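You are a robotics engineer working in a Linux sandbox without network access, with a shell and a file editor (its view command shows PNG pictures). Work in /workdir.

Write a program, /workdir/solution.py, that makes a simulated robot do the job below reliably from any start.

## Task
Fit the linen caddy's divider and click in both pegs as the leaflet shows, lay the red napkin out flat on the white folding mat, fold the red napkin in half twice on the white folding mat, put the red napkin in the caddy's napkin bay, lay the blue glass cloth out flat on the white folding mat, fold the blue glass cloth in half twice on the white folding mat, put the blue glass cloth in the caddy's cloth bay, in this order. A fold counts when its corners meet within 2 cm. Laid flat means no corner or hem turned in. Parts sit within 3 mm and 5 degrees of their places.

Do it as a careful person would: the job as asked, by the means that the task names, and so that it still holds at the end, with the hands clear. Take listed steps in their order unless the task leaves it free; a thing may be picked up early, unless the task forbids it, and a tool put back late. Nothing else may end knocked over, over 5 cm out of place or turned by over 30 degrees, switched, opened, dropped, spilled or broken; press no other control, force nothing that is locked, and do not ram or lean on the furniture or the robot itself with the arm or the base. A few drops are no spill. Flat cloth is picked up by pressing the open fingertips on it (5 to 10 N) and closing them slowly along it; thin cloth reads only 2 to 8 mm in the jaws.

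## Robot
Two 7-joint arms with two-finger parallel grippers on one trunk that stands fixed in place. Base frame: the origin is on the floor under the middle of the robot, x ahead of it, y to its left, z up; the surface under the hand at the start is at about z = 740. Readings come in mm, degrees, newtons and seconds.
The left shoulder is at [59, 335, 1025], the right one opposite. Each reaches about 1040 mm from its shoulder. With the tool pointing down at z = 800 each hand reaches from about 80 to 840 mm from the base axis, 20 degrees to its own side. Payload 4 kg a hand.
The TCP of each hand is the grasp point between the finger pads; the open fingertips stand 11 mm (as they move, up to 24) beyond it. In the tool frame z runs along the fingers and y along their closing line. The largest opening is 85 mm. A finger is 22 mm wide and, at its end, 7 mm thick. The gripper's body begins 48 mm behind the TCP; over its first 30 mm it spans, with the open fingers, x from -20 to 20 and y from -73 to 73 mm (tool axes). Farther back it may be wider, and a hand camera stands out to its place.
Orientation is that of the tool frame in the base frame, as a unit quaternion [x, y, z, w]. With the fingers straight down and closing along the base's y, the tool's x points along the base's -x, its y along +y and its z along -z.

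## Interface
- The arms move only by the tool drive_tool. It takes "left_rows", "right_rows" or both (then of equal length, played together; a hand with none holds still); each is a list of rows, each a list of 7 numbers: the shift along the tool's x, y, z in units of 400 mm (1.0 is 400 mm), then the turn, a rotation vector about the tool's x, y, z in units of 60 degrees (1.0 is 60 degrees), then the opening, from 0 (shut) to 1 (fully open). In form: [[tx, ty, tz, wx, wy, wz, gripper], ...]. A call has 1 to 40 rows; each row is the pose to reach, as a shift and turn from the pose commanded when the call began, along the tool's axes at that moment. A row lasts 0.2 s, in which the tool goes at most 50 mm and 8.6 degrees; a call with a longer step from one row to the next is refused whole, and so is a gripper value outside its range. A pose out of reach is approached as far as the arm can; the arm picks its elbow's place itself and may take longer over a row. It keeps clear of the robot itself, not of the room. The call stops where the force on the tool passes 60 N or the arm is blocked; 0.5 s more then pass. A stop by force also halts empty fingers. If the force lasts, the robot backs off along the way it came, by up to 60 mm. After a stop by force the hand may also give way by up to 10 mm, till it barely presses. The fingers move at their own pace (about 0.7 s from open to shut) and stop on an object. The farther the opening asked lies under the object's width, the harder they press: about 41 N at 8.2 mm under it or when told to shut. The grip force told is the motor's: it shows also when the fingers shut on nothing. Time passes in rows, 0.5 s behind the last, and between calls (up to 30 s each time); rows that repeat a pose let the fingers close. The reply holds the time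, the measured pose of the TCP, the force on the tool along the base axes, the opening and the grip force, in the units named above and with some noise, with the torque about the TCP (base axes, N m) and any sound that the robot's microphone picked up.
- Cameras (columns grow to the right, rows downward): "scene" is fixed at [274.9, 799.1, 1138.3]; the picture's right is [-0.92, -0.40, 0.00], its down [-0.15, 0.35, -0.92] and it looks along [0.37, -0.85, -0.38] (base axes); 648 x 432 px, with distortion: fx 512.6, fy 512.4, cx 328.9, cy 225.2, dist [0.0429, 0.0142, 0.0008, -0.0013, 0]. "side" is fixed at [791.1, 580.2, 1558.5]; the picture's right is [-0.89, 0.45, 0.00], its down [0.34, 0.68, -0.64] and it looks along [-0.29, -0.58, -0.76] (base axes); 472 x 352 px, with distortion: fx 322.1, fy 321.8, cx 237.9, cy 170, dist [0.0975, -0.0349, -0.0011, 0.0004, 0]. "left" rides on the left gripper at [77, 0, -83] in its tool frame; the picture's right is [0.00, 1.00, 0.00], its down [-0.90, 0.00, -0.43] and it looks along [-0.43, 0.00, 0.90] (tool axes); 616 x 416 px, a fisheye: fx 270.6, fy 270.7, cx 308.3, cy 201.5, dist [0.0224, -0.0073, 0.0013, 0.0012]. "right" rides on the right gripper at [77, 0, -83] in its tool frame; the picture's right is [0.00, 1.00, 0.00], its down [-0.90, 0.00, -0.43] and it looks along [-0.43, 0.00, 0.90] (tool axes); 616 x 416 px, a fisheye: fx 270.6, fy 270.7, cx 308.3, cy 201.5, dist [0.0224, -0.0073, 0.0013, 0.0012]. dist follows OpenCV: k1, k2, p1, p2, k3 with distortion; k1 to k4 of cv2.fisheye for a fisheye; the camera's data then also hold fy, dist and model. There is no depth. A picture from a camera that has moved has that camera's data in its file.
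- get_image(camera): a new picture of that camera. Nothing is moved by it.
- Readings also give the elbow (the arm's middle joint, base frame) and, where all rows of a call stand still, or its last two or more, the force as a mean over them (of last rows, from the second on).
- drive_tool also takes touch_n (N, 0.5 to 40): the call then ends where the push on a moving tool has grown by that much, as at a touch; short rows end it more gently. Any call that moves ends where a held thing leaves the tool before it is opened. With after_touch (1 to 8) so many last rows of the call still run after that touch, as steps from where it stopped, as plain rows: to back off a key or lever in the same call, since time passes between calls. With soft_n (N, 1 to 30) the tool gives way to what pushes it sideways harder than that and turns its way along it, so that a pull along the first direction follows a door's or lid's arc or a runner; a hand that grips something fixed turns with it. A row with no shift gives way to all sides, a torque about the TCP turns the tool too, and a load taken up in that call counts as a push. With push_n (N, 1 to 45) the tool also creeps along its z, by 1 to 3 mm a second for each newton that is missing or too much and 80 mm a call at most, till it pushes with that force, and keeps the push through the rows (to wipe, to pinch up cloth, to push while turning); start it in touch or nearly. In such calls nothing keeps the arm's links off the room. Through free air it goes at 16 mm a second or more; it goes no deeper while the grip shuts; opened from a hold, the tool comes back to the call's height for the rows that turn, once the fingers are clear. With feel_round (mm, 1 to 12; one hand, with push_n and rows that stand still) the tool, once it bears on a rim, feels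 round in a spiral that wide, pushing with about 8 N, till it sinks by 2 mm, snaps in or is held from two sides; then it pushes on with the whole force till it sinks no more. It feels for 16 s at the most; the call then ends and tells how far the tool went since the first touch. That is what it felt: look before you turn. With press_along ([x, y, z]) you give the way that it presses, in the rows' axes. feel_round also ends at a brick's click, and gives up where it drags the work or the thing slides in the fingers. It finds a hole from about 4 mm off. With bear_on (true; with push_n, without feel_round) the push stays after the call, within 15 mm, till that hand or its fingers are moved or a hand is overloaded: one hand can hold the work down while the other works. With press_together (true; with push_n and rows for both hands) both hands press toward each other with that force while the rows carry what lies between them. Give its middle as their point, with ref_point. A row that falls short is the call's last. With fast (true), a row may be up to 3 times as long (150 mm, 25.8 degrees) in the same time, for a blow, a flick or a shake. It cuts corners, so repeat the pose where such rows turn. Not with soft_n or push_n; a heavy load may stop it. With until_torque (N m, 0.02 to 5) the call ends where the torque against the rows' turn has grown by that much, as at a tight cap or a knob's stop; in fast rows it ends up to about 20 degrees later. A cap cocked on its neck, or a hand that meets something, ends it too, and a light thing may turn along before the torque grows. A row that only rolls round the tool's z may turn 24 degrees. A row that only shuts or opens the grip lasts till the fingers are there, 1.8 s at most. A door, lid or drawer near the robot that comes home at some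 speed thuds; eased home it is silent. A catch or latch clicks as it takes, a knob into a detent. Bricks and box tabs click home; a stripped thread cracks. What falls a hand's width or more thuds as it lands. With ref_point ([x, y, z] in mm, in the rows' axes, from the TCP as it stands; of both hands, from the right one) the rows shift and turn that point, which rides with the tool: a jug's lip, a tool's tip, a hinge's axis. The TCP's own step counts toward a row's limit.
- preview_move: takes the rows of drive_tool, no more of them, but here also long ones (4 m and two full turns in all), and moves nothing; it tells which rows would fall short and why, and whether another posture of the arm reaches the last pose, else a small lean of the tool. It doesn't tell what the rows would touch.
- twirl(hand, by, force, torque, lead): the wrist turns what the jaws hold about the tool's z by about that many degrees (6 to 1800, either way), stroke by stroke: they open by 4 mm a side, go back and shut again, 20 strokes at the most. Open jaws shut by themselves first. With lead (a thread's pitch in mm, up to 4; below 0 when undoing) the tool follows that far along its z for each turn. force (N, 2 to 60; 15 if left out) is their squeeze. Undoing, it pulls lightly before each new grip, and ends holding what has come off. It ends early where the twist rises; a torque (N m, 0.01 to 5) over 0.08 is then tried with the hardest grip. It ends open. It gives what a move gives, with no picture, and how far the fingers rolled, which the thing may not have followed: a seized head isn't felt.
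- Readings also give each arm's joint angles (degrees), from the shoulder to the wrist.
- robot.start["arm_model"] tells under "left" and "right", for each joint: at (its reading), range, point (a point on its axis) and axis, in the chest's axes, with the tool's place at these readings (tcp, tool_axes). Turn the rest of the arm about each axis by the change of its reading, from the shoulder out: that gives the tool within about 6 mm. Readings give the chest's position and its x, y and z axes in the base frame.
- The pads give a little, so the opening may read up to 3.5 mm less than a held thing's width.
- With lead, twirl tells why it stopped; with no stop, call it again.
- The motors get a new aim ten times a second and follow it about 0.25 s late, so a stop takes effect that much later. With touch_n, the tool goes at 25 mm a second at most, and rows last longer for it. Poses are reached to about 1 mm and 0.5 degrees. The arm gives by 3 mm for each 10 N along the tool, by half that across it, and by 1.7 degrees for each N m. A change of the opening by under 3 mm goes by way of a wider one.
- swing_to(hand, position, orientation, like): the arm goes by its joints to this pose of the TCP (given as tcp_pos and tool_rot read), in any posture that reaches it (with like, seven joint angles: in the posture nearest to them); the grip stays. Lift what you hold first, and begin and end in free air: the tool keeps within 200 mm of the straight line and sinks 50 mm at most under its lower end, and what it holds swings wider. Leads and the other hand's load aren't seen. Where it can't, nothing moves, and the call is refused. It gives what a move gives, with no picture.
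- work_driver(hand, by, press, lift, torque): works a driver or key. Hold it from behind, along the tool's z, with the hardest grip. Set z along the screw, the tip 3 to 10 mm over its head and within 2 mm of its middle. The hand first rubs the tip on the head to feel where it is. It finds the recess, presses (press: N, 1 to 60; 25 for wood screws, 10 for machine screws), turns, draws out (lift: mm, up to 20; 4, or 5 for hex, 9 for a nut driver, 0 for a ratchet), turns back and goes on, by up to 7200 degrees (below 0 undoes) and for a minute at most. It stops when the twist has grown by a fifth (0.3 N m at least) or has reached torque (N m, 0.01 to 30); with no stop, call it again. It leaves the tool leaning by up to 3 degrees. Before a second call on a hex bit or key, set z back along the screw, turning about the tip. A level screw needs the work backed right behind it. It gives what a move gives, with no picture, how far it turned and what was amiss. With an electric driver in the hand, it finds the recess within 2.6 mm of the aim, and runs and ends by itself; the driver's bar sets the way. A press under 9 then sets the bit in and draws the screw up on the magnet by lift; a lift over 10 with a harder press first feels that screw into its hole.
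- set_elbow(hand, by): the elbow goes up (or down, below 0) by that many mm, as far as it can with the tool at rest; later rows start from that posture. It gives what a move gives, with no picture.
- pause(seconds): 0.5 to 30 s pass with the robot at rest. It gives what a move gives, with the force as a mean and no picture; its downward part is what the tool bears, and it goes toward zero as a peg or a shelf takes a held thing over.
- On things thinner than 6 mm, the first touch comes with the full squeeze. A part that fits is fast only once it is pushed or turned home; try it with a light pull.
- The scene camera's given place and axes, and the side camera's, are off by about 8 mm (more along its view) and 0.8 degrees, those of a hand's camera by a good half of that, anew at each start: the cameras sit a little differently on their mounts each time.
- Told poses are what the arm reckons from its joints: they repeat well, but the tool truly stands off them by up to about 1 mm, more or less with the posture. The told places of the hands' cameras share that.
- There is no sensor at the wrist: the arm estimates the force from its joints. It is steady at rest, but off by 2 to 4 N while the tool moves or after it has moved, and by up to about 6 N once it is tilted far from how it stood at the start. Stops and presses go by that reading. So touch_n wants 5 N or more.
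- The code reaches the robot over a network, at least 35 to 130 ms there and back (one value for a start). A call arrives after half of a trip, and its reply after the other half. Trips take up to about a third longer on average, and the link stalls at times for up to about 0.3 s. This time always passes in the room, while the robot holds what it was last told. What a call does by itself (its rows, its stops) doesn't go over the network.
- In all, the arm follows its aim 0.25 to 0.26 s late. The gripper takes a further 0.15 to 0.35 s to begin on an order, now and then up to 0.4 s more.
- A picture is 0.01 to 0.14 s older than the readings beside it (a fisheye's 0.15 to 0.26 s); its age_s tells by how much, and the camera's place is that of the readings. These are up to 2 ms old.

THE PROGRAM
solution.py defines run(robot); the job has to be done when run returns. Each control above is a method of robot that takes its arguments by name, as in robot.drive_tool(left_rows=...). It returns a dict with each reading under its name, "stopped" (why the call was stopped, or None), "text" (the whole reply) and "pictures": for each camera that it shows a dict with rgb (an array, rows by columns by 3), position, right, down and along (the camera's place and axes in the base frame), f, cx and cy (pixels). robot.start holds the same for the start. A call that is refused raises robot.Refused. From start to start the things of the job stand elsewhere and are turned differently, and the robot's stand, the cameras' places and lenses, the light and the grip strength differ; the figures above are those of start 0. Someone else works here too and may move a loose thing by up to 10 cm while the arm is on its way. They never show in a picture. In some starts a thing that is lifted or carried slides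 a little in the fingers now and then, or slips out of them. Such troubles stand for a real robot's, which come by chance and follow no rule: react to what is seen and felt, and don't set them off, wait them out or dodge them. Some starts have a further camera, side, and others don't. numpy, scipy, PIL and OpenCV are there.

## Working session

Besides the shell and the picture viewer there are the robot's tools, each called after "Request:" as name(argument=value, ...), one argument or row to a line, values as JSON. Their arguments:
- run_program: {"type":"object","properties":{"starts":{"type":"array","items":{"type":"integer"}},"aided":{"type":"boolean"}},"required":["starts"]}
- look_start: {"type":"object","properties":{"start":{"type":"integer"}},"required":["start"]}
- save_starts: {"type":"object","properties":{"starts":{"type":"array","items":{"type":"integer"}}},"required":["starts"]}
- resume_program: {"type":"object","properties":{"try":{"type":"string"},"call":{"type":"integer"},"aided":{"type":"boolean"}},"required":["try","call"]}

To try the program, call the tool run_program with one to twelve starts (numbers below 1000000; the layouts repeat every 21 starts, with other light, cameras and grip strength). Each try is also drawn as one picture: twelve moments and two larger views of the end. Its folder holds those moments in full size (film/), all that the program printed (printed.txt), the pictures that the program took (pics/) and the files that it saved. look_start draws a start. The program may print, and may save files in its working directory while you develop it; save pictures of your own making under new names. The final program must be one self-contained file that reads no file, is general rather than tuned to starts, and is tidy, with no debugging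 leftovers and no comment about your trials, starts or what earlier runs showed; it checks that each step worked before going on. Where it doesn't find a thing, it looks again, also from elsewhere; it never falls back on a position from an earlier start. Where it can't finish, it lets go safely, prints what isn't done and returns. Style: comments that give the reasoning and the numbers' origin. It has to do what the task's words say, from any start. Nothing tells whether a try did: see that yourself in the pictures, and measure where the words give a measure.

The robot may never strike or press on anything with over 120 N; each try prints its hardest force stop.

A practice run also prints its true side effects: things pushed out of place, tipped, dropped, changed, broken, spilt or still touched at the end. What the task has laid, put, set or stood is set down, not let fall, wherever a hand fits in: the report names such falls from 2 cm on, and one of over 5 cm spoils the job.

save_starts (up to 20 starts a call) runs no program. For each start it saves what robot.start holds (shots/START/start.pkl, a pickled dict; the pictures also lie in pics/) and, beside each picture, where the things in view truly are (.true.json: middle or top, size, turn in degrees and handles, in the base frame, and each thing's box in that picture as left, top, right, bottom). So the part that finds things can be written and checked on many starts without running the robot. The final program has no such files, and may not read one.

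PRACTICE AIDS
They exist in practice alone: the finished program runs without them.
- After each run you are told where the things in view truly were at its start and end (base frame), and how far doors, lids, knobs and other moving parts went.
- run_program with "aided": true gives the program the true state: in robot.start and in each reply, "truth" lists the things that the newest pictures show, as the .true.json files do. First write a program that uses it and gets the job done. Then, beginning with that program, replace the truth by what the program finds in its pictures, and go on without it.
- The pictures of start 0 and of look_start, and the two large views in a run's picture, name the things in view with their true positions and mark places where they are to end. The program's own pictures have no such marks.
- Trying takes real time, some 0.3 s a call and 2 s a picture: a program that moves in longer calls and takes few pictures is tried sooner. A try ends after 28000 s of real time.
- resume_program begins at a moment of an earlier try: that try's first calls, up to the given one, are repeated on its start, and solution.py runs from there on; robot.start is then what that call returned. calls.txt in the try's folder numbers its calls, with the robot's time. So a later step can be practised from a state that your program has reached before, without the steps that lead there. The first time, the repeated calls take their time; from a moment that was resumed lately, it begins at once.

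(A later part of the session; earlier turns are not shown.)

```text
truly, at the start (base frame, mm): caddy divider middle [820.0, -142.0, 779.0], turned -88.0 degrees; red marker peg middle [867.0, -1.0, 754.0], turned -16.0 degrees; blue marker peg middle [627.0, -163.0, 756.0], turned 10.0 degrees; red napkin middle [548.0, -378.0, 759.0], its own corners [[570.0, -390.0, 741.0], [473.0, -298.0, 741.0], [467.0, -342.0, 741.0], [542.0, -426.0, 741.0]], 25% lying open; white folding mat top [598.0, -85.0, 742.0], turned 90.0 degrees; caddy's napkin bay top [539.0, 203.0, 744.0], turned 90.0 degrees; blue glass cloth middle [691.0, -511.0, 762.0], its own corners [[621.0, -511.0, 743.0], [661.0, -574.0, 741.0], [743.0, -564.0, 741.0], [677.0, -490.0, 741.0]], 23% lying open; caddy's cloth bay top [735.0, 203.0, 744.0], turned 90.0 degrees; descaler carton middle [539.0, 490.0, 749.0], turned -4.0 degrees; brown mailer right inner wall middle [562.0, 602.0, 741.0], turned to 0.0 degrees (shut 90.0, open 0.0); brown mailer right wall top middle [562.0, 639.0, 741.0], turned to 0.0 degrees (shut 90.0, open 0.0); brown mailer right front ear middle [475.0, 691.0, 741.0], turned to -0.0 degrees (shut 90.0, open 0.0); brown mailer right outer wall middle [562.0, 677.0, 741.0], turned to -0.0 degrees (shut 90.0, open 0.0); test strip case middle [664.0, 495.0, 748.0], turned 5.0 degrees; brown mailer right back ear middle [649.0, 691.0, 741.0], turned to 0.0 degrees (shut 90.0, open 0.0); brown mailer front wall middle [473.0, 810.0, 741.0], turned to 0.0 degrees (shut 90.0, open 0.0)
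truly, at the end (base frame, mm): caddy divider middle [637.0, 199.0, 769.0], turned -90.0 degrees; red marker peg middle [867.0, -1.0, 754.0], turned -16.0 degrees; blue marker peg middle [561.0, -863.0, 754.0], turned 28.0 degrees; red napkin middle [551.0, -379.0, 758.0], its own corners [[570.0, -390.0, 741.0], [480.0, -294.0, 741.0], [467.0, -342.0, 741.0], [542.0, -426.0, 741.0]], 26% lying open; white folding mat top [598.0, -85.0, 742.0], turned 90.0 degrees; caddy's napkin bay top [539.0, 199.0, 744.0], turned 90.0 degrees; blue glass cloth middle [619.0, -101.0, 744.0], its own corners [[479.0, 64.0, 744.0], [749.0, 49.0, 757.0], [752.0, -254.0, 743.0], [480.0, -242.0, 757.0]], 99% lying open; caddy's cloth bay top [735.0, 199.0, 744.0], turned 90.0 degrees; descaler carton middle [539.0, 490.0, 749.0], turned -4.0 degrees; brown mailer right inner wall middle [562.0, 602.0, 741.0], turned to 0.0 degrees (shut 90.0, open 0.0); brown mailer right wall top middle [562.0, 639.0, 741.0], turned to 0.0 degrees (shut 90.0, open 0.0); brown mailer right front ear middle [475.0, 691.0, 741.0], turned to -0.0 degrees (shut 90.0, open 0.0); brown mailer right outer wall middle [562.0, 677.0, 741.0], turned to -0.0 degrees (shut 90.0, open 0.0); test strip case middle [664.0, 495.0, 748.0], turned 5.0 degrees; brown mailer right back ear middle [649.0, 691.0, 741.0], turned to 0.0 degrees (shut 90.0, open 0.0); brown mailer front wall middle [473.0, 810.0, 741.0], turned to 0.0 degrees (shut 90.0, open 0.0)
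truly, parts that move: brown mailer right inner wall turns from 90 (shut) to 0 (open) degrees: 0 at the start, 0 to 0 on the way, 0 at the end; brown mailer right wall top turns from 90 (shut) to 0 (open) degrees: 0 at the start, 0 to 0 on the way, 0 at the end; brown mailer right front ear turns from 90 (shut) to 0 (open) degrees: -0 at the start, -0 to -0 on the way, -0 at the end; brown mailer right outer wall turns from 90 (shut) to 0 (open) degrees: -0 at the start, -0 to -0 on the way, -0 at the end; brown mailer right back ear turns from 90 (shut) to 0 (open) degrees: 0 at the start, 0 to 0 on the way, 0 at the end; brown mailer front wall turns from 90 (shut) to 0 (open) degrees: 0 at the start, 0 to 0 on the way, 0 at the end; brown mailer right lid wing turns from 90 (shut) to 0 (open) degrees: 0 at the start, 0 to 0 on the way, 0 at the end

start 5648: the program ran to its end; ended at 791 s after 341 calls; force stops 0; side effects: none; picture: runs/086_start5648/film.png
truly, at the start (base frame, mm): caddy divider middle [718.0, -83.0, 779.0], turned -90.0 degrees; red marker peg middle [772.0, -58.0, 754.0], turned -129.0 degrees; blue marker peg middle [729.0, -262.0, 754.0], turned -54.0 degrees; red napkin middle [448.0, -428.0, 759.0], its own corners [[470.0, -440.0, 741.0], [372.0, -348.0, 741.0], [367.0, -392.0, 741.0], [442.0, -477.0, 741.0]], 25% lying open; white folding mat top [497.0, -135.0, 742.0], turned 90.0 degrees; caddy's napkin bay top [439.0, 153.0, 744.0], turned 90.0 degrees; blue glass cloth middle [591.0, -562.0, 762.0], its own corners [[521.0, -561.0, 743.0], [560.0, -624.0, 741.0], [642.0, -614.0, 741.0], [577.0, -540.0, 741.0]], 23% lying open; caddy's cloth bay top [635.0, 153.0, 744.0], turned 90.0 degrees;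 brown mailer right inner wall middle [462.0, 552.0, 741.0], turned to 0.0 degrees (shut 90.0, open 0.0); descaler carton middle [439.0, 440.0, 749.0], turned -4.0 degrees; test strip case middle [564.0, 445.0, 748.0], turned 5.0 degrees; brown mailer right wall top middle [462.0, 589.0, 741.0], turned to 0.0 degrees (shut 90.0, open 0.0); brown mailer right outer wall middle [462.0, 627.0, 741.0], turned to -0.0 degrees (shut 90.0, open 0.0); brown mailer right back ear middle [549.0, 641.0, 741.0], turned to 0.0 degrees (shut 90.0, open 0.0); brown mailer right front ear middle [375.0, 641.0, 741.0], turned to -0.0 degrees (shut 90.0, open 0.0); brown mailer right lid wing middle [637.0, 647.0, 741.0], turned to 0.0 degrees (shut 90.0, open 0.0)
truly, at the end (base frame, mm): caddy divider middle [539.0, 165.0, 769.0], turned -92.0 degrees; red marker peg middle [772.0, -58.0, 754.0], turned -129.0 degrees; blue marker peg middle [729.0, -262.0, 754.0], turned -54.0 degrees; red napkin middle [434.0, 148.0, 749.0], its own corners [[367.0, 76.0, 749.0], [364.0, 82.0, 761.0], [360.0, 86.0, 765.0], [360.0, 91.0, 744.0]], 26% lying open; white folding mat top [497.0, -135.0, 742.0], turned 90.0 degrees; caddy's napkin bay top [441.0, 168.0, 744.0], turned 88.0 degrees; blue glass cloth middle [591.0, -562.0, 762.0], its own corners [[521.0, -561.0, 743.0], [560.0, -624.0, 741.0], [642.0, -614.0, 741.0], [577.0, -540.0, 741.0]], 23% lying open; caddy's cloth bay top [637.0, 162.0, 744.0], turned 88.0 degrees; linen caddy middle [539.0, 177.0, 760.0], turned -2.0 degrees; brown mailer right inner wall middle [462.0, 552.0, 741.0], turned to 0.0 degrees (shut 90.0, open 0.0); brown mailer right wall top middle [462.0, 589.0, 741.0], turned to 0.0 degrees (shut 90.0, open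 0.0); descaler carton middle [439.0, 440.0, 749.0], turned -4.0 degrees; brown mailer right outer wall middle [462.0, 627.0, 741.0], turned to -0.0 degrees (shut 90.0, open 0.0); test strip case middle [564.0, 445.0, 748.0], turned 5.0 degrees; brown mailer right back ear middle [549.0, 641.0, 741.0], turned to 0.0 degrees (shut 90.0, open 0.0); brown mailer right front ear middle [375.0, 641.0, 741.0], turned to -0.0 degrees (shut 90.0, open 0.0)
truly, parts that move: brown mailer right inner wall turns from 90 (shut) to 0 (open) degrees: 0 at the start, 0 to 0 on the way, 0 at the end; brown mailer right wall top turns from 90 (shut) to 0 (open) degrees: 0 at the start, 0 to 0 on the way, 0 at the end; brown mailer right outer wall turns from 90 (shut) to 0 (open) degrees: -0 at the start, -0 to -0 on the way, -0 at the end; brown mailer right back ear turns from 90 (shut) to 0 (open) degrees: 0 at the start, 0 to 0 on the way, 0 at the end; brown mailer right front ear turns from 90 (shut) to 0 (open) degrees: -0 at the start, -0 to -0 on the way, -0 at the end; brown mailer right lid wing turns from 90 (shut) to 0 (open) degrees: 0 at the start, 0 to 0 on the way, 0 at the end; brown mailer back wall turns from 90 (shut) to 0 (open) degrees: -0 at the start, -0 to -0 on the way, -0 at the end

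start 5650: the program ran to its end; ended at 791 s after 342 calls; force stops 0; side effects: none; picture: runs/086_start5650/film.png
truly, at the start (base frame, mm): caddy divider middle [625.0, -135.0, 779.0], turned -90.0 degrees; red marker peg middle [500.0, -258.0, 756.0], turned -87.0 degrees; blue marker peg middle [430.0, -168.0, 756.0], turned 79.0 degrees; red napkin middle [348.0, -428.0, 759.0], its own corners [[370.0, -440.0, 741.0], [272.0, -348.0, 741.0], [267.0, -392.0, 741.0], [342.0, -477.0, 741.0]], 25% lying open; white folding mat top [397.0, -135.0, 742.0], turned 90.0 degrees; caddy's napkin bay top [339.0, 153.0, 744.0], turned 90.0 degrees; blue glass cloth middle [491.0, -562.0, 762.0], its own corners [[421.0, -561.0, 743.0], [460.0, -624.0, 741.0], [542.0, -614.0, 741.0], [477.0, -540.0, 741.0]], 23% lying open; caddy's cloth bay top [535.0, 153.0, 744.0], turned 90.0 degrees; linen caddy middle [437.0, 165.0, 760.0], turned 0.0 degrees; parts holder middle [608.0, -135.0, 754.0], turned -90.0 degrees
truly, at the end (base frame, mm): caddy divider middle [438.0, 160.0, 769.0], turned -90.0 degrees; red marker peg middle [425.0, -76.0, 752.0], turned 136.0 degrees; blue marker peg middle [411.0, -725.0, 750.0], turned 88.0 degrees; red napkin middle [348.0, -428.0, 759.0], its own corners [[370.0, -440.0, 741.0], [273.0, -348.0, 741.0], [267.0, -392.0, 741.0], [342.0, -477.0, 741.0]], 26% lying open; white folding mat top [397.0, -135.0, 742.0], turned 90.0 degrees; caddy's napkin bay top [340.0, 161.0, 744.0], turned 90.0 degrees; blue glass cloth middle [404.0, -157.0, 745.0], its own corners [[250.0, -302.0, 750.0], [246.0, -28.0, 749.0], [551.0, -23.0, 743.0], [547.0, -284.0, 743.0]], 97% lying open; caddy's cloth bay top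 [536.0, 160.0, 744.0], turned 90.0 degrees; parts holder middle [606.0, -135.0, 754.0], turned -90.0 degrees; linen caddy middle [438.0, 173.0, 760.0], turned 0.0 degrees; leaflet middle [778.0, -21.0, 873.0], turned -98.0 degrees
truly, parts that move: brown mailer right inner wall turns from 90 (shut) to 0 (open) degrees: 0 at the start, 0 to 0 on the way, 0 at the end; brown mailer right back ear turns from 90 (shut) to 0 (open) degrees: 0 at the start, 0 to 0 on the way, 0 at the end; brown mailer right wall top turns from 90 (shut) to 0 (open) degrees: 0 at the start, 0 to 0 on the way, 0 at the end; brown mailer right lid wing turns from 90 (shut) to 0 (open) degrees: 0 at the start, 0 to 0 on the way, 0 at the end; brown mailer right outer wall turns from 90 (shut) to 0 (open) degrees: -0 at the start, -0 to -0 on the way, -0 at the end; brown mailer right front ear turns from 90 (shut) to 0 (open) degrees: -0 at the start, -0 to -0 on the way, -0 at the end; brown mailer back wall turns from 90 (shut) to 0 (open) degrees: -0 at the start, -0 to -0 on the way, -0 at the end; brown mailer lid turns from 90 (shut) to 0 (open) degrees: -0 at the start, -0 to -0 on the way, -0 at the end

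start 6097: the program ran to its end; ended at 386 s after 147 calls; force stops 0; side effects: none; picture: runs/086_start6097/film.png
truly, at the start (base frame, mm): caddy divider middle [675.0, -35.0, 779.0], turned -90.0 degrees; red marker peg middle [725.0, -60.0, 754.0], turned -167.0 degrees; blue marker peg middle [642.0, -238.0, 754.0], turned -154.0 degrees; red napkin middle [398.0, -328.0, 759.0], its own corners [[420.0, -340.0, 741.0], [323.0, -248.0, 741.0], [317.0, -292.0, 741.0], [392.0, -376.0, 741.0]], 25% lying open; white folding mat top [448.0, -35.0, 742.0], turned 90.0 degrees; caddy's napkin bay top [389.0, 253.0, 744.0], turned 90.0 degrees; blue glass cloth middle [541.0, -462.0, 762.0], its own corners [[471.0, -461.0, 743.0], [511.0, -524.0, 741.0], [593.0, -514.0, 741.0], [527.0, -440.0, 741.0]], 23% lying open; caddy's cloth bay top [585.0, 253.0, 744.0], turned 90.0 degrees; linen caddy middle [487.0, 266.0, 760.0], turned 0.0 degrees; parts holder middle [658.0, -35.0, 754.0], turned -90.0 degrees
truly, at the end (base frame, mm): caddy divider middle [487.0, 261.0, 769.0], turned 90.0 degrees; red marker peg middle [725.0, -60.0, 754.0], turned -167.0 degrees; blue marker peg middle [331.0, -772.0, 754.0], turned 87.0 degrees; red napkin middle [398.0, -328.0, 759.0], its own corners [[420.0, -340.0, 741.0], [323.0, -248.0, 741.0], [317.0, -292.0, 741.0], [392.0, -376.0, 741.0]], 25% lying open; white folding mat top [448.0, -35.0, 742.0], turned 90.0 degrees; caddy's napkin bay top [389.0, 261.0, 744.0], turned 90.0 degrees; blue glass cloth middle [541.0, -462.0, 762.0], its own corners [[471.0, -461.0, 743.0], [511.0, -524.0, 741.0], [593.0, -514.0, 741.0], [527.0, -440.0, 741.0]], 23% lying open; caddy's cloth bay top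 [585.0, 261.0, 744.0], turned 90.0 degrees; linen caddy middle [487.0, 274.0, 760.0], turned 0.0 degrees; test strip case middle [514.0, 545.0, 748.0], turned 5.0 degrees; descaler carton middle [389.0, 540.0, 749.0], turned -4.0 degrees; brown mailer right inner wall middle [412.0, 652.0, 741.0], turned to 0.0 degrees (shut 90.0, open 0.0); brown mailer right wall top middle [412.0, 689.0, 741.0], turned to 0.0 degrees (shut 90.0, open 0.0); parts holder middle [659.0, -35.0, 754.0], turned -90.0 degrees; brown mailer right outer wall middle [412.0, 727.0, 741.0], turned to -0.0 degrees (shut 90.0, open 0.0)
truly, parts that move: brown mailer right inner wall turns from 90 (shut) to 0 (open) degrees: 0 at the start, 0 to 0 on the way, 0 at the end; brown mailer right wall top turns from 90 (shut) to 0 (open) degrees: 0 at the start, 0 to 0 on the way, 0 at the end; brown mailer right outer wall turns from 90 (shut) to 0 (open) degrees: -0 at the start, -0 to -0 on the way, -0 at the end; brown mailer right back ear turns from 90 (shut) to 0 (open) degrees: 0 at the start, 0 to 0 on the way, 0 at the end; brown mailer right lid wing turns from 90 (shut) to 0 (open) degrees: 0 at the start, 0 to 0 on the way, 0 at the end; brown mailer right front ear turns from 90 (shut) to 0 (open) degrees: -0 at the start, -0 to -0 on the way, -0 at the end

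start 6119: the program ran to its end; ended at 548 s after 216 calls; force stops 0; side effects: none; picture: runs/086_start6119/film.png
truly, at the start (base frame, mm): caddy divider middle [718.0, -97.0, 779.0], turned -89.0 degrees; red marker peg middle [721.0, -231.0, 754.0], turned 170.0 degrees; blue marker peg middle [798.0, -93.0, 754.0], turned -102.0 degrees; red napkin middle [448.0, -378.0, 759.0], its own corners [[470.0, -390.0, 741.0], [372.0, -298.0, 741.0], [367.0, -342.0, 741.0], [442.0, -427.0, 741.0]], 25% lying open; white folding mat top [497.0, -85.0, 742.0], turned 90.0 degrees; caddy's napkin bay top [439.0, 203.0, 744.0], turned 90.0 degrees; blue glass cloth middle [591.0, -512.0, 762.0], its own corners [[521.0, -511.0, 743.0], [560.0, -574.0, 741.0], [642.0, -564.0, 741.0], [577.0, -490.0, 741.0]], 23% lying open; caddy's cloth bay top [635.0, 203.0, 744.0], turned 90.0 degrees; linen caddy middle [537.0, 215.0, 760.0], turned 0.0 degrees; parts holder middle [701.0, -97.0, 754.0], turned -89.0 degrees
truly, at the end (base frame, mm): caddy divider middle [502.0, 100.0, 743.0], turned 175.0 degrees; red marker peg middle [721.0, -231.0, 754.0], turned 170.0 degrees; blue marker peg middle [798.0, -93.0, 754.0], turned -102.0 degrees; red napkin middle [448.0, -378.0, 759.0], its own corners [[470.0, -390.0, 741.0], [372.0, -298.0, 741.0], [367.0, -342.0, 741.0], [442.0, -427.0, 741.0]], 25% lying open; white folding mat top [497.0, -85.0, 742.0], turned 90.0 degrees; caddy's napkin bay top [436.0, 229.0, 744.0], turned 91.0 degrees; blue glass cloth middle [591.0, -512.0, 762.0], its own corners [[521.0, -511.0, 743.0], [560.0, -574.0, 741.0], [642.0, -564.0, 741.0], [577.0, -490.0, 741.0]], 23% lying open; caddy's cloth bay top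 [632.0, 233.0, 744.0], turned 91.0 degrees; linen caddy middle [534.0, 244.0, 760.0], turned 1.0 degrees; test strip case middle [564.0, 495.0, 748.0], turned 5.0 degrees; descaler carton middle [439.0, 490.0, 749.0], turned -4.0 degrees; brown mailer right inner wall middle [462.0, 602.0, 741.0], turned to 0.0 degrees (shut 90.0, open 0.0); brown mailer right wall top middle [462.0, 639.0, 741.0], turned to 0.0 degrees (shut 90.0, open 0.0); brown mailer right outer wall middle [462.0, 677.0, 741.0], turned to -0.0 degrees (shut 90.0, open 0.0); brown mailer right back ear middle [549.0, 691.0, 741.0], turned to 0.0 degrees (shut 90.0, open 0.0); brown mailer right lid wing middle [637.0, 697.0, 741.0], turned to 0.0 degrees (shut 90.0, open 0.0)
truly, parts that move: brown mailer right inner wall turns from 90 (shut) to 0 (open) degrees: 0 at the start, 0 to 0 on the way, 0 at the end; brown mailer right wall top turns from 90 (shut) to 0 (open) degrees: 0 at the start, 0 to 0 on the way, 0 at the end; brown mailer right outer wall turns from 90 (shut) to 0 (open) degrees: -0 at the start, -0 to -0 on the way, -0 at the end; brown mailer right back ear turns from 90 (shut) to 0 (open) degrees: 0 at the start, 0 to 0 on the way, 0 at the end; brown mailer right lid wing turns from 90 (shut) to 0 (open) degrees: 0 at the start, 0 to 0 on the way, 0 at the end; brown mailer right front ear turns from 90 (shut) to 0 (open) degrees: -0 at the start, -0 to -0 on the way, -0 at the end
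```

```bash
cd /workdir; python3 dev/final.py >/dev/null; cp dev/final_out.py solution.py; for d in runs/086*; do echo == $d; grep -E "^STOWED|^NEAT|ALLDONE|FLAT AGAIN|ENOUGH|needs doing|Laying out|Carrying|Fitting|DEV DROP|DIVIDER IN|Error|Smoothing the| free t|lying:" $d/log.txt | cut -c1-150; grep "^TWICE" $d/log.txt | tail -1 | cut -c1-140; grep "   ways" $d/log.txt | tr '\n' ';' | sed 's/   ways//g'; echo; done
```

```text
== runs/086_start5472
Fitting the divider: it slid from the fingers.
lying: giver right room 24 tilt 4
Fitting the divider: the fingers missed the divider.
lying: giver right room 15 tilt 2
Laying out the red cloth: it slid from the fingers.
The red cloth needs doing again: stopped in row 1 (left hand): the arm was blocked (hand on the other arm); the commanded pose is now the measured one
 257:0.0(1.6 1.3) 266:-0.7(1.6 1.3) 277:-0.2(1.6 1.3) 287:0.2(1.6 1.3) 296:1.1(1.6 1.3)Laying out the red cloth: it slid from the fingers.
ENOUGH
 180 -90 102.0; 180 90 118.0; 0 -90 26.0; 0 -90 26.0;
== runs/086_start5494
   free t484 SPREAD 3d 19 L2-4 [[8, -8], [0, -13], [-2, -6]] z [3, 15, 17, 19]
STOWED t=492 sides [152, 152, 146, 159] SPREAD xy 13 3d 19 L2-4 [[-8, -8], [-13, 0], [-6, 2]] z [3, 15, 17, 19] top 26 in bay [-78. -74.] [74. 89.]
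STOWED t=502 sides [151, 151, 147, 156] SPREAD xy 13 3d 18 L2-4 [[-8, -9], [-13, -1], [-6, -2]] z [3, 12, 16, 20] top 28 in bay [-78. -74.] [73. 87.]
NEAT 0 0.924 0.282
ALLDONE, forced redo 502.2
FLAT AGAIN
TWICE t=449 sides [144, 141, 159, 156] SPREAD xy 21 3d 26 L2-4 [[18, 6], [16, 2], [21, 1]] z [1, 9, 14, 16] top 28
 180 -90 108.0; 180 90 116.0; 0 -90 34.0; 0 -90 44.0;
== runs/086_start5516
Laying out the red cloth: it slid from the fingers.
ENOUGH
 180 -90 22.0;
== runs/086_start5540
   free t506 SPREAD 3d 33 L2-4 [[0, 12], [-18, 20], [-18, 26]] z [3, 3, 11, 15]
STOWED t=514 sides [151, 165, 144, 164] SPREAD xy 31 3d 33 L2-4 [[-12, 0], [-20, 17], [-26, 17]] z [3, 3, 11, 15] top 35 in bay [-98. -67.] [81. 94.]
STOWED t=524 sides [142, 167, 139, 162] SPREAD xy 26 3d 27 L2-4 [[-12, -1], [-20, 16], [-23, 5]] z [3, 3, 11, 17] top 34 in bay [-95. -67.] [81. 91.]
NEAT 0 0.871 0.28
The blue cloth needs doing again: its layers lie askew.
 202:0.0(2.1 2.3)ENOUGH
TWICE t=470 sides [163, 141, 161, 141] SPREAD xy 11 3d 15 L2-4 [[5, 6], [-4, 10], [3, 7]] z [1, 2, 12, 14] top 26
 180 -90 55.0; 180 -90 20.0;
== runs/086_start5560
   free t513 SPREAD 3d 40 L2-4 [[-17, -12], [-13, -3], [-20, -24]] z [8, 13, 43, 33]
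STOWED t=524 sides [162, 108, 157, 106] SPREAD xy 31 3d 40 L2-4 [[-12, 17], [-3, 13], [-24, 20]] z [8, 13, 43, 33] top 43 in bay [-47. -96.] [75. 70.]
The red cloth needs doing again: it has come unfolded.
ENOUGH
TWICE t=471 sides [145, 149, 151, 148] SPREAD xy 28 3d 36 L2-4 [[-19, -10], [6, -5], [5, -25]] z [3, 3, 28, 12] top 28
 180 -90 216.0; 180 90 122.0; 0 -90 301.0; 0 90 95.0; 180 -90 359.0; 180 90 140.0;
== runs/086_start5583
Fitting the divider: the divider is not to be seen.
Fitting the divider: the divider is not to be seen.
Fitting the divider: the divider is not to be seen.
Fitting the divider: the divider is not to be seen.
Fitting the divider: the divider is not to be seen.
Fitting the divider: the divider is not to be seen.
Fitting the divider: the divider is not to be seen.
Fitting the divider: the divider is not to be seen.
ENOUGH

== runs/086_start5605
Laying out the red cloth: it slid from the fingers.
 157:0.0(3.6 1.5)Laying out the red cloth: it slid from the fingers.
ENOUGH
 180 -90 82.0; 0 -90 21.0; 0 -90 21.0;
== runs/086_start5617
   free t553 SPREAD 3d 25 L2-4 [[3, -7], [13, -15], [-7, -12]] z [3, 17, 13, 24]
STOWED t=561 sides [169, 143, 145, 145] SPREAD xy 20 3d 25 L2-4 [[7, -3], [16, -12], [12, 8]] z [3, 17, 13, 24] top 24 in bay [-78. -83.] [71. 86.]
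STOWED t=571 sides [169, 146, 153, 146] SPREAD xy 28 3d 29 L2-4 [[6, -11], [16, -23], [13, -10]] z [3, 14, 11, 23] top 24 in bay [-78. -93.] [69. 73.]
NEAT 0 0.928 0.284
ALLDONE, forced redo 571.0
FLAT AGAIN
TWICE t=514 sides [149, 138, 160, 143] SPREAD xy 14 3d 21 L2-4 [[-1, 7], [12, 3], [2, 7]] z [1, 6, 8, 21] top 26
 -180 -90 153.0; -180 90 242.0; 0 -90 inf; 0 90 inf; -180 -90 229.0; -180 90 248.0;
== runs/086_start5648
The red cloth needs doing again: the cloth has shifted.
   free t734 SPREAD 3d 23 L2-4 [[5, -6], [-8, -3], [-13, 0]] z [3, 9, 19, 22]
STOWED t=751 sides [150, 154, 151, 151] SPREAD xy 19 3d 23 L2-4 [[6, -5], [3, 8], [-1, 13]] z [3, 9, 19, 22] top 28 in bay [-87. -87.] [72. 71.]
STOWED t=767 sides [141, 157, 163, 155] SPREAD xy 17 3d 22 L2-4 [[7, -15], [4, -9], [0, -5]] z [2, 7, 19, 23] top 29 in bay [-86. -94.] [71. 69.]
NEAT 1 0.875 0.267
The red cloth needs doing again: its layers lie askew.
ENOUGH
TWICE t=693 sides [153, 149, 149, 147] SPREAD xy 15 3d 20 L2-4 [[14, -6], [8, 1], [7, 3]] z [1, 2, 16, 19] top 25
 -180 -90 43.0; 0 -90 271.0; 0 90 192.0; -180 -90 23.0; 0 -90 380.0; 0 90 161.0; 0 -90 190.0; 0 90 150.0;
== runs/086_start5650
Laying out the blue cloth: it slid from the fingers.
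The blue cloth needs doing again: the cloth has shifted.
ENOUGH
 180 -90 98.0; 0 -90 18.0;
== runs/086_start6097
DEV DROP 35 -6 -156
Fitting the divider: dropped for the test.
lying: giver left room -1 tilt 14
Fitting the divider: the fingers could not get round the divider.
lying: giver right room 19 tilt 1
DEV DROP -40 5 -156
Fitting the divider: dropped for the test.
lying: giver right room -1 tilt 10
Fitting the divider: the fingers could not get round the divider.
lying: giver left room 19 tilt 0
Fitting the divider: it slid from the fingers.
lying: giver left room 21 tilt 1
DIVIDER IN 385.2

== runs/086_start6119
DEV DROP -40 5 -156
Fitting the divider: dropped for the test.
lying: giver left room -2 tilt 2
Fitting the divider: the fingers could not get round the divider.
lying: giver left room 6 tilt 12
Fitting the divider: the fingers missed the divider.
lying: giver left room -1 tilt 18
Fitting the divider: the fingers could not get round the divider.
lying: giver right room -1 tilt 23
Fitting the divider: the fingers could not get round the divider.
lying: giver left room -1 tilt 19
Fitting the divider: the fingers could not get round the divider.
lying: giver left room -1 tilt 14
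Fitting the divider: the fingers could not get round the divider.
lying: giver right room -1 tilt 11
Fitting the divider: the fingers could not get round the divider.
lying: giver right room 13 tilt 4
Fitting the divider: the fingers missed the divider.
lying: giver right room 3 tilt 8
Fitting the divider: the fingers missed the divider.
lying: giver left room 0 tilt 15
Fitting the divider: the fingers missed the divider.
lying: giver right room 0 tilt 12
Fitting the divider: the fingers missed the divider.
    DROPS.reverse(); fit_divider(bench); print('DIVIDER IN', bench.bot.state['time_s']); return
```

```bash
cd /workdir; python3 -m py_compile solution.py && echo compiled; wc -l solution.py; grep -n -i "truth\|#DEV\|open(\|pickle\|imwrite" solution.py | head; head -c 2500 runs/086_start5583/log.txt; echo; diff dev/sol_085.py solution.py | head -220
```

```text
compiled
2523 solution.py
empty {'left': 0.0, 'right': 0.0}
mount left [ 0.   1.2  2.3 -0.3  0.1  0.1]
mount right [ 0.1  5.4 12.  -0.1 -0.  -0.5]
mat [495.3 -35.  742.    0.    0.   90. ] 0.73
sockets [436.1 364.3 780. ] [635.1 363.6 780. ] 2
mount left [-0.2  0.1  2.2 -0.4  0.1  0.1]
sockets [436.8 364.5 780. ] [635.9 364.2 780. ] 1
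   caddy seen [536.2 253.7] -0.1 true [537.0, 266.0] 0.0 []
divider [723.5 -35.5 779.   90.3   0.    0. ] 0.25 3174
mount right [ 0.5  5.3 11.3 -0.2 -0.1 -0.3]
divider [731.1  17.4 779.   91.5   0.    0. ] 0.13 207
divider [726.7 -54.  790.7  85.3  17.3 -15.2] 0.24 2924
divider [707.2  50.2 794.2 120.3 -18.7 -20.1] 0.3 3651
divider [691.2  64.3 802.  102.3   6.6 -41.5] 0.1 23
divider [723.2 -42.5 764.3  90.  -15.6   0.4] 0.64 11797
divider [723.5 -35.5 779.   90.3   0.    0. ] 0.25 3174
mount right [ 0.5  5.6 11.5 -0.1 -0.1 -0.3]
divider [721.6  94.2 779.   32.3   0.    0. ] 0.06 345
divider close [726.3 -42.7 768.1  93.1 -12.6   1.9] 0.2
divider [ 620.2 -386.9  787.2   65.5  -14.1  -11.5] 0.24 3744
Fitting the divider: the divider is not to be seen.
mount left [-0.2  0.2  2.2 -0.4  0.1  0. ]
sockets [436.4 364.3 780. ] [635.5 364.3 780. ] 1
   caddy seen [536.  253.6] -0.0 true [537.0, 266.0] 0.0 []
divider [723.5 -35.5 779.   90.3   0.    0. ] 0.25 3174
mount right [ 0.9  5.9 12.2 -0.1 -0.1 -0.3]
divider [728.6 -61.3 779.   91.1   0.    0. ] 0.08 92
divider [730.   77.8 777.1  91.9  -7.7 -13.7] 0.14 2469
divider [704.9  56.6 795.1 122.1 -19.2 -19.1] 0.28 3697
divider [697.   52.7 793.5 127.  -12.4 -28.1] 0.07 46
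divider [723.3 -40.4 766.7  90.3 -14.3   0.5] 0.61 11095
divider [723.5 -35.5 779.   90.3   0.    0. ] 0.25 3174
mount right [ 0.9  6.1 12.5 -0.1 -0.1 -0.3]
divider [729.6  16.5 779.   91.3   0.    0. ] 0.11 184
divider close [725.8 -39.3 770.1  92.   -7.3   1.2] 0.21
divider [ 620.  -386.9  790.7   64.8    5.7   -7.9] 0.22 3833
Fitting the divider: the divider is not to be seen.
mount left [-0.2  0.1  2.1 -0.4  0.1  0. ]
sockets [436.4 364.6 780. ] [635.6 364.4 780. ] 1
   caddy seen [535.8 253.8] -0.1 true [537.0, 266.0] 0.0 []
divider [723.5 -35.5 779.   90.3   0.    0. ] 0.25 3174
divider [721.2 -75.6 779.   84.8   0.    0. ] 0.12 115
travel: an arm is wound up
divider [724.1 -93.5 798.6  89.    1.2 -13.9] 0.2 2468
divider [703.6  45.1 800.2 117.9 -16.4 -20.7] 0.24 2725
divider [701.4  64.5 793.7 130.4 -16.  -43.9] 0.1 46
divider [723.3 -41.  767.3  90.1 -14.4   0.4] 0.61 11093
divider [723.5 -35.5 779.   90.3   0.    0. ] 0.25 3174
divi
990a991
>         self.fill = self.area / cv2.contourArea(box)  # the share of its box that it covers
1436a1438,1454
> def shove(bench, pose):
>     """Push the flat divider away from the walls, slantwise by one of its ends. On the mat, raking doesn't move it."""
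>     plate, paths = pose_axes(pose), []
>     for end, veer in itertools.product((1, -1), (-35, 35)):
>         # The finger lands 22 mm before the middle of that end.
>         way = turn(UP, veer) @ unit(at(-end * plate[:, 0], 0))
>         paths.append(pose[:3] + plate @ [94 * end, 0, -7] + np.arange(-22, 70, 10)[:, None] * way)
> 
>     def merit(path):
>         # It would catch on the mat's edge.
>         climb = max(map(bench.floor, path)) - bench.floor(path[0])
>         return np.minimum(clearance(path + TIP * UP, tool(0), 0, bench.obstacles()), 40).sum() - 100 * climb
> 
>     path = max(paths, key=merit)
>     nudge(bench, [(at(path[0], bench.floor(path[0])), path[-1] - path[0])], unit(path[-1] - path[0]), 6)
> 
> 
1558c1576,1579
<         rake(bench, pose[:3] + 40 * pose_axes(pose)[:, 0])
---
>         if pose[2] < MAT_TOP + 6 and bench.floor(pose[:3]) != CADDY_FLOOR:
>             shove(bench, pose)
>         else:
>             rake(bench, pose[:3] + 40 * pose_axes(pose)[:, 0])
1629c1650
<     for _ in range(7):
---
>     for _ in range(12):
1796c1817
< PATIENCE = 1500  # seconds after which no cloth is taken up anew
---
> PATIENCE = 7000  # seconds after which no cloth is taken up anew
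2211,2212c2232,2233
<     # After a fold toward the right, the crease faces the caddy and the cloth needn't be turned round.
<     for sign, extra in ((-1, 0), (1, 25)):
---
>     # After a fold toward the right the crease faces the caddy. Else the cloth must be turned round, which skews its layers.
>     for sign, extra in ((-1, 0), (1, 70)):
2215c2236
<         if ways[0][0] < 70:
---
>         if ways[0][0] < 100:
2342c2363
<     return 0.2 < outline.area / CLOTH_SIDES[colour].prod() < 0.33 and length(outline.box - np.roll(outline.box, 1, 0)).max() < 205
---
>     return 0.24 < outline.area / CLOTH_SIDES[colour].prod() < 0.33 and length(outline.box - np.roll(outline.box, 1, 0)).max() < 205
2353c2374,2375
<         if apart > 25 or not 0.44 < outline.area / CLOTH_SIDES[colour].prod() < 0.6:
---
>         # A pleat or a hem that is turned in takes a tenth from the half, or spoils its square shape.
>         if apart > 25 or not 0.47 < outline.area / CLOTH_SIDES[colour].prod() < 0.6 or outline.fill < 0.86:
2426c2448
<         nudge(bench, [(caddy.bay(colour) + inside @ ways + 3 * UP, 18 * ways[0])], ways[0], FINGER_PUSH)
---
>         nudge(bench, [(caddy.bay(colour) + inside @ ways + 3 * UP, {'red': 24, 'blue': 18}[colour] * ways[0])], ways[0], FINGER_PUSH)
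2449c2471
<     for _ in range(8):
---
>     for attempt in range(10):
2463c2485,2490
<             return seen_in_bay(bench, colour)
---
>             # The corners lie hidden under each other, but askew layers show in the outline: with its rounded
>             # corners a square stack fills 0.9 of its box. Later tries are judged more mildly, so that they end.
>             outline = seen_in_bay(bench, colour)
>             if outline.fill > np.interp(attempt, (3, 7), (0.89, 0.8)) or bench.bot.state['time_s'] > 0.7 * PATIENCE:
>                 return
>             raise Setback('its layers lie askew')
```

```bash
cd /workdir; ls runs/086_start5583 runs/086_start5583/pics | head -30; grep -n "def find_divider" -A75 solution.py | head -150; sed -n 1560,1590p solution.py; sed -n 1640,1680p solution.py
```

```text
runs/086_start5583:
calls.txt
film
film.png
log.txt
pics
printed.txt
solution.py

runs/086_start5583/pics:
000_left.json
000_left.png
000_right.json
000_right.png
000_scene.json
000_scene.png
000_side.json
000_side.png
008_left.json
008_left.png
009_right.json
009_right.png
012_left.json
012_left.png
013_right.json
013_right.png
015_left.json
015_left.png
016_right.json
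016_right.png
826:def find_divider(pictures, centre, half, lies):
827-    """The divider around a point, in one of several lies (height of its middle, pitch, roll)."""
828-    steps, seeds, yaws = np.arange(-half, half + 1, 7), [], np.arange(0, 360, 8)
829-    ring = np.array([0 * UP] + [80 * heading(a) for a in range(0, 360, 20)])
830-    for z, pitch, roll in lies:
831-        places = grid(centre[0] + steps, centre[1] + steps, z)
832-        grey = np.array([shown(cam, 'grey', places[:, None] + ring) for cam in pictures]) > 0.5
833-        # A steel table top has the same colour, but all around as well.
834-        places = places[grey[..., 0].any(0) & (grey[..., 1:].mean(2).max(0) < 0.3)]
835-        turns = grid(yaws[:23] if roll == 0 else yaws, pitch, roll)
836-        seeds += [np.r_[place, angles] for place in places for angles in turns]
837-    if not seeds:
838-        return None
839-    # One picture can't tell a tilt from a shift.
840-    spread = (5, 5, 0, 4, 0, 0) if len(pictures) == 1 or len(lies) == 1 else (5, 5, 5, 4, 4, 12)
841-    pose, score = fitted(DIVIDER_SHAPE, pictures, 'grey', seeds, spread, keep=5)
842-    return pose if score > (0.3 if len(lies) == 1 else 0.5) else None
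843-
844-
845-def fit_peg(pictures, colour, point, floor):
846-    """A peg near a point: on its stem, on its cap or on its side. Standing wins a near tie."""
847-    fits = [fitted(peg_silhouette, pictures, colour, grid(point[0] + np.arange(-12, 13, 4), point[1] + np.arange(-12, 13, 4),
848-                                                          floor + height, yaws, pitch, 0), (3, 3, 0, swing, 0, 0), keep)
849-            for height, pitch, yaws, swing, keep in ((14, 0, 0, 0, 1), (14, 180, 0, 0, 1),
850-                                                     (9.7, PEG_LYING, np.arange(0, 360, 30), 15, 3))]
851-    pose, score = max(fits, key=lambda fit: fit[1] + 0.03 * (fit[0][4] == 0))
852-    # A round letter has a peg's silhouette too, but it isn't filled.
853-    inside = np.array([shown(cam, colour, pose[:3] + grid(*[(-4, 0, 4)] * 3)) for cam in pictures])
854-    return pose, score * (np.nansum(inside) / max(np.isfinite(inside).sum(), 1)) ** 2
855-
856-
857-def find_peg(pictures, colour, centre, half, floor, ruled_out):
858-    """The loose peg of a colour. Print, sockets and cloth don't keep a peg's silhouette from all sides."""
859-    def crowded(place):
860-        around = place + np.array([radius * heading(a) for radius in (30, 40) for a in range(0, 360, 15)])
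861-        return np.median([np.mean(shown(cam, colour, around) > 0.5) for cam in pictures
862-                          if shown(cam, colour, place[None])[0] > 0.5] or [1]) > 0.15
863-
864-    places = []
865-    for _, place in sorted((spot for cam in pictures for spot in spots(cam, colour, centre, half, TABLE + 17, 9, False)),
866-                           key=lambda spot: -spot[0]):
867-        if all(length((place - other)[:2]) > 22 for other in places + ruled_out) and not crowded(place):
868-            places.append(place)
869-    fits = [fit_peg(pictures, colour, place, floor(place)) for place in places[:4]]
870-    pose, score = max((fit for fit in fits if all(length((fit[0][:3] - other)[:2]) > 22 for other in ruled_out)),
871-                      key=lambda fit: fit[1], default=(None, 0))
872-    return pose if score > 0.33 else None
873-
874-
875-# ---------------------------------------------------------------- the workplace
876-
877-class Bench:
878-    """The robot, its cameras and what is known of the table."""
879-
880-    def __init__(self, robot):
881-        self.bot = Robot(robot)
882-        self.eyes = Eyes(self.bot)
883-        self.mat = None  # the middle of its top
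884-        self.mat_axes = None
885-        self.caddy = None
886-        self.pegged = []  # the colours of the pegs that are in
887-        self.holder = []  # as obstacles
888-        self.overview = []
889-
890-    def survey(self):
891-        """Look over the table from three sides with each hand: it shows the things and calibrates the cameras."""
892-        bot, eyes = self.bot, self.eyes
893-        posts = {'left': np.array([480.0, 200, 1010]), 'right': np.array([480.0, -230, 1010])}
894-        for hand in HANDS:
895-            # The arms may start wound up; a swing brings each into the elbow-up posture.
896-            if not bot.swing(hand, posts[hand], tool(0, 15)):
897-                bot.travel({hand: (posts[hand], tool(0, 15), None)})
898-        bot.go({h: [(None, None, 0)] for h in HANDS}, rest=3)
899-        bot.empty = {h: bot.opening(h) for h in HANDS}
900-        for yaw, lean in ((80, 40), (-80, 40), (0, 15)):
901-            bot.go({h: [(posts[h], tool(yaw, lean), bot.FULL)] for h in HANDS}, rest=2)
def take_lying(bench, pose):
    """Pick the divider up across its width and hand it over, arch up. Returns like take_standing()."""
    bot, options = bench.bot, []
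    for giver, facing, lean in itertools.product(HANDS, (0, 180), range(-20, 21, 10)):
        # Held out with its length ahead and rolled by 45 degrees, it offers each hand an easy way in.
        plate, held = pose_axes(pose), turn([1, 0, 0], 45 * SIDE[giver])
        plate = plate @ turn(UP, 180 * (plate[2, 1] * SIDE[giver] < 0))
        axes = turn([1, 0, 0], -90 * SIDE[giver]) @ tool(facing, lean)
        # It is gripped 52 mm off its middle, which leaves the arch free. There it is 48 mm wide.
        place = np.array([52, 0, -1.0]) - (finger_reach(48) - 1.5) * axes[:, 2] + 11 * abs(axes[1, 0]) * np.array([0, SIDE[giver], 0])
        first, last = (pose[:3] + plate @ place, plate @ axes), (HANDOVER + held @ place, held @ axes)
        slack = min(bot.arm[giver].slack(*each) for each in (first, (first[0] + 60 * UP, first[1]), last))
        room = clearance(*first, 62, bench.obstacles())
        options.append((min(slack, 10) + 5 * min(room - 1, 0) - 0.2 * abs(lean), min(slack, room), giver, first, last, held))
    _, room, giver, (place, axes), last, held = max(options, key=lambda option: option[0])
    if room < 0 or abs(axes[2, 1]) > 0.35:
        if pose[2] < MAT_TOP + 6 and bench.floor(pose[:3]) != CADDY_FLOOR:
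            shove(bench, pose)
        else:
            rake(bench, pose[:3] + 40 * pose_axes(pose)[:, 0])
        raise Setback('the fingers could not get round the divider')
    taker = HANDS[giver == 'left']
    bench.alone(giver)
    bot.travel({giver: (place + 50 * UP, axes, 62)})
    bot.move(giver, place + 5 * UP, step=20, rest=1)
    # Only the fingers' last 3 mm get hold of a plate that lies flat, so they feel for the table.
    if pose[2] < bench.floor(pose[:3]) + 6:
        bot.move(giver, place - 8 * UP, step=3, touch_n=6)
        place = bot.place(giver) + 2.5 * UP
    bot.go({giver: [(place, axes, 62), (place, axes, 0)]}, rest=3)
    if not 40 < bot.opening(giver) < 53:
    """Whether it shows in the slot from above; beside the slot's ribs it would be 6 mm off."""
    cam = bench.measure_caddy()
    seat = np.r_[in_slot(bench.caddy)[0], bearing(bench.caddy.y), 0, 0]
    pose, score = fitted(DIVIDER_SHAPE, [cam], 'grey', [seat], (3, 0, 0, 2, 0, 0))
    return score > 0.35 and length((pose - seat)[:3]) + 1.6 * abs(pose[3] - seat[3]) < 4.5


def fit_divider(bench):
    bench.measure_caddy()
    around = None
    for _ in range(12):
        try:
            pose = locate_divider(bench) if around is None else None
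            if pose is None:
                pose = seek_divider(bench, bench.on_mat(230, 0) if around is None else around)
            hand, lean = (take_standing if pose_axes(pose)[2, 2] > 0.88 else take_lying)(bench, pose)
            around = bench.caddy.middle
            if insert_divider(bench, hand, lean) < 3 and divider_seated(bench):
                return
        except Setback as trouble:
            print('Fitting the divider: %s.' % trouble)
            lost = set_down(bench)
            around = None if around is None else lost
            bench.measure_caddy()
    raise Setback("the divider isn't in its slot")


# ---------------------------------------------------------------- pegs

def peg_grip(bench, pose, goal, point):
    """The best grip that takes a peg from one pose to another, `point` mm up its axis.

    Returns the least room that it leaves, the hand, and the hand's first and last pose."""
    start, end = pose_axes(pose), pose_axes(goal)
    # The fingers close across the peg's axis, so a turn about the closing line stands it up.
    yaws = np.arange(0, 360, 15) if pose[4] != PEG_LYING else pose[3] + np.arange(0, 360, 180 if point else 90)
    yaws, leans, shifts = grid(yaws, np.arange(-45, 56, 5), (0, -5, 5)).T
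    axes = tool(yaws, leans)
    # The peg sits 10 mm up the pads, unless that would put a finger's corner into the table.
    tips = pose[:3] + point * start[:, 2] + 10.5 * axes[..., 2] + shifts[:, None] * axes[..., 0]
    tips[:, 2] = np.maximum(tips[:, 2], bench.floor(pose[:3]) + 2 + 11 * np.abs(axes[:, 2, 0]))
```

```bash
cd /workdir; grep -n "def locate_divider" -A62 solution.py; ls runs/086_start5583/pics | grep png | sed -n 10,24p
```

```text
1500:def locate_divider(bench):
1501-    """The divider's pose on its holder, from close by; None if it doesn't stand there."""
1502-    rough = find_divider(bench.overview, bench.on_mat(230, 0), 160, ON_HOLDER)
1503-    target, way = (bench.on_mat(230, 0), bearing(bench.mat_axes[:, 0])) if rough is None else (rough[:3], rough[3] - 90)
1504-    bench.alone('right')
1505-    pose = find_divider([bench.eyes.view('right', target, 190, yaws=[way], back=120, learn=True)], target, 150, ON_HOLDER)
1506-    if pose is not None:
1507-        along, behind = heading(pose[3]), heading(pose[3] - 90)
1508-        bench.holder = [(pose[:3] - 17 * behind - 75 * along, pose[:3] - 17 * behind + 75 * along, 35, HOLDER_TOP),
1509-                        (pose[:3] - 78 * along, pose[:3] + 78 * along, 12, HOLDER_TOP + 14)]
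1510-    return pose
1511-
1512-
1513-def seek_divider(bench, around):
1514-    """The pose of a divider that has been dropped near a point, or has slid on from there."""
1515-    for target in [at(around, MAT_TOP), bench.caddy.middle, bench.mat, bench.on_mat(280, 120), bench.on_mat(250, -150)]:
1516-        pose = find_divider(from_two_sides(bench, target, 280, 60), target, 200, ANY_LIE + ON_HOLDER)
1517-        if pose is not None and any(length((pose[:3] - (one + other) / 2)[:2]) < 35 for one, other, *_ in bench.holder[1:]):
1518-            standing = locate_divider(bench)
1519-            if standing is not None:
1520-                return standing
1521-        if pose is not None:
1522-            pose, score = fitted(DIVIDER_SHAPE, from_two_sides(bench, pose[:3], 190, 70), 'grey', [pose], (3, 3, 3, 2, 2, 6))
1523-            if score > 0.5:
1524-                return pose
1525-    raise Setback('the divider is not to be seen')
1526-
1527-
1528-def take_standing(bench, pose):
1529-    """Grip the upright divider by its arch. Returns the hand and its lean along the plate."""
1530-    bot = bench.bot
1531-    plate = pose_axes(pose) @ turn(UP, 180 * (heading(pose[3]) @ bench.caddy.y < 0))
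1532-
1533-    def hand_at(lean, pitch):
1534-        return arch_grip(pose[:3], plate @ turn([1, 0, 0], -pitch), lean)
1535-
1536-    def merit(hand, lean, pitch):
1537-        place, axes = hand_at(lean, pitch)
1538-        slack = min(slot_slack(bench, hand, lean), *(bot.arm[hand].slack(place + rise * UP, axes) for rise in (0, 55)))
1539-        return min(slack, 5) - 0.02 * abs(lean - 15) - 0.6 * pitch - (hand == 'left')
1540-
1541-    # Leaning along the plate is free. Pitching rocks the holder, so it is only for a far-off divider.
1542-    hand, lean, pitch = max(itertools.product(HANDS, range(-20, 46, 5), range(0, 13, 2)), key=lambda option: merit(*option))
1543-    place, axes = hand_at(lean, pitch)
1544-    if clearance(place, axes, 22, bench.caddy.obstacles()[:4]) < 0:
1545-        rake(bench, pose[:3] + 25 * UP)
1546-        raise Setback('the fingers could not get round the divider')
1547-    bench.alone(hand)
1548-    bot.travel({hand: (place + 45 * UP, axes, 22)}, rest=2)
1549-    # Seen edge on, a divider that has been moved meanwhile leaves bare table.
1550-    _, score = fitted(DIVIDER_SHAPE, [bench.eyes.look(hand)], 'grey', [pose], (3, 0, 0, 1, 0, 0))
1551-    if score < 0.2:
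1552-        raise Setback('the divider is not where it was')
1553-    bot.go({hand: [(place, axes, 22)] * 2 + [(place, axes, 0)]}, step=25, rest=3)
1554-    if not 2 < bot.opening(hand) < 7:
1555-        raise Setback('the fingers missed the divider')
1556-    bot.move(hand, place + 45 * UP, step=12)
1557-    return hand, lean
1558-
1559-
1560-def take_lying(bench, pose):
1561-    """Pick the divider up across its width and hand it over, arch up. Returns like take_standing()."""
1562-    bot, options = bench.bot, []
016_right.png
020_left.png
024_right.png
027_right.png
029_right.png
033_left.png
036_left.png
040_right.png
042_right.png
046_left.png
049_left.png
053_right.png
056_right.png
058_right.png
061_right.png
```

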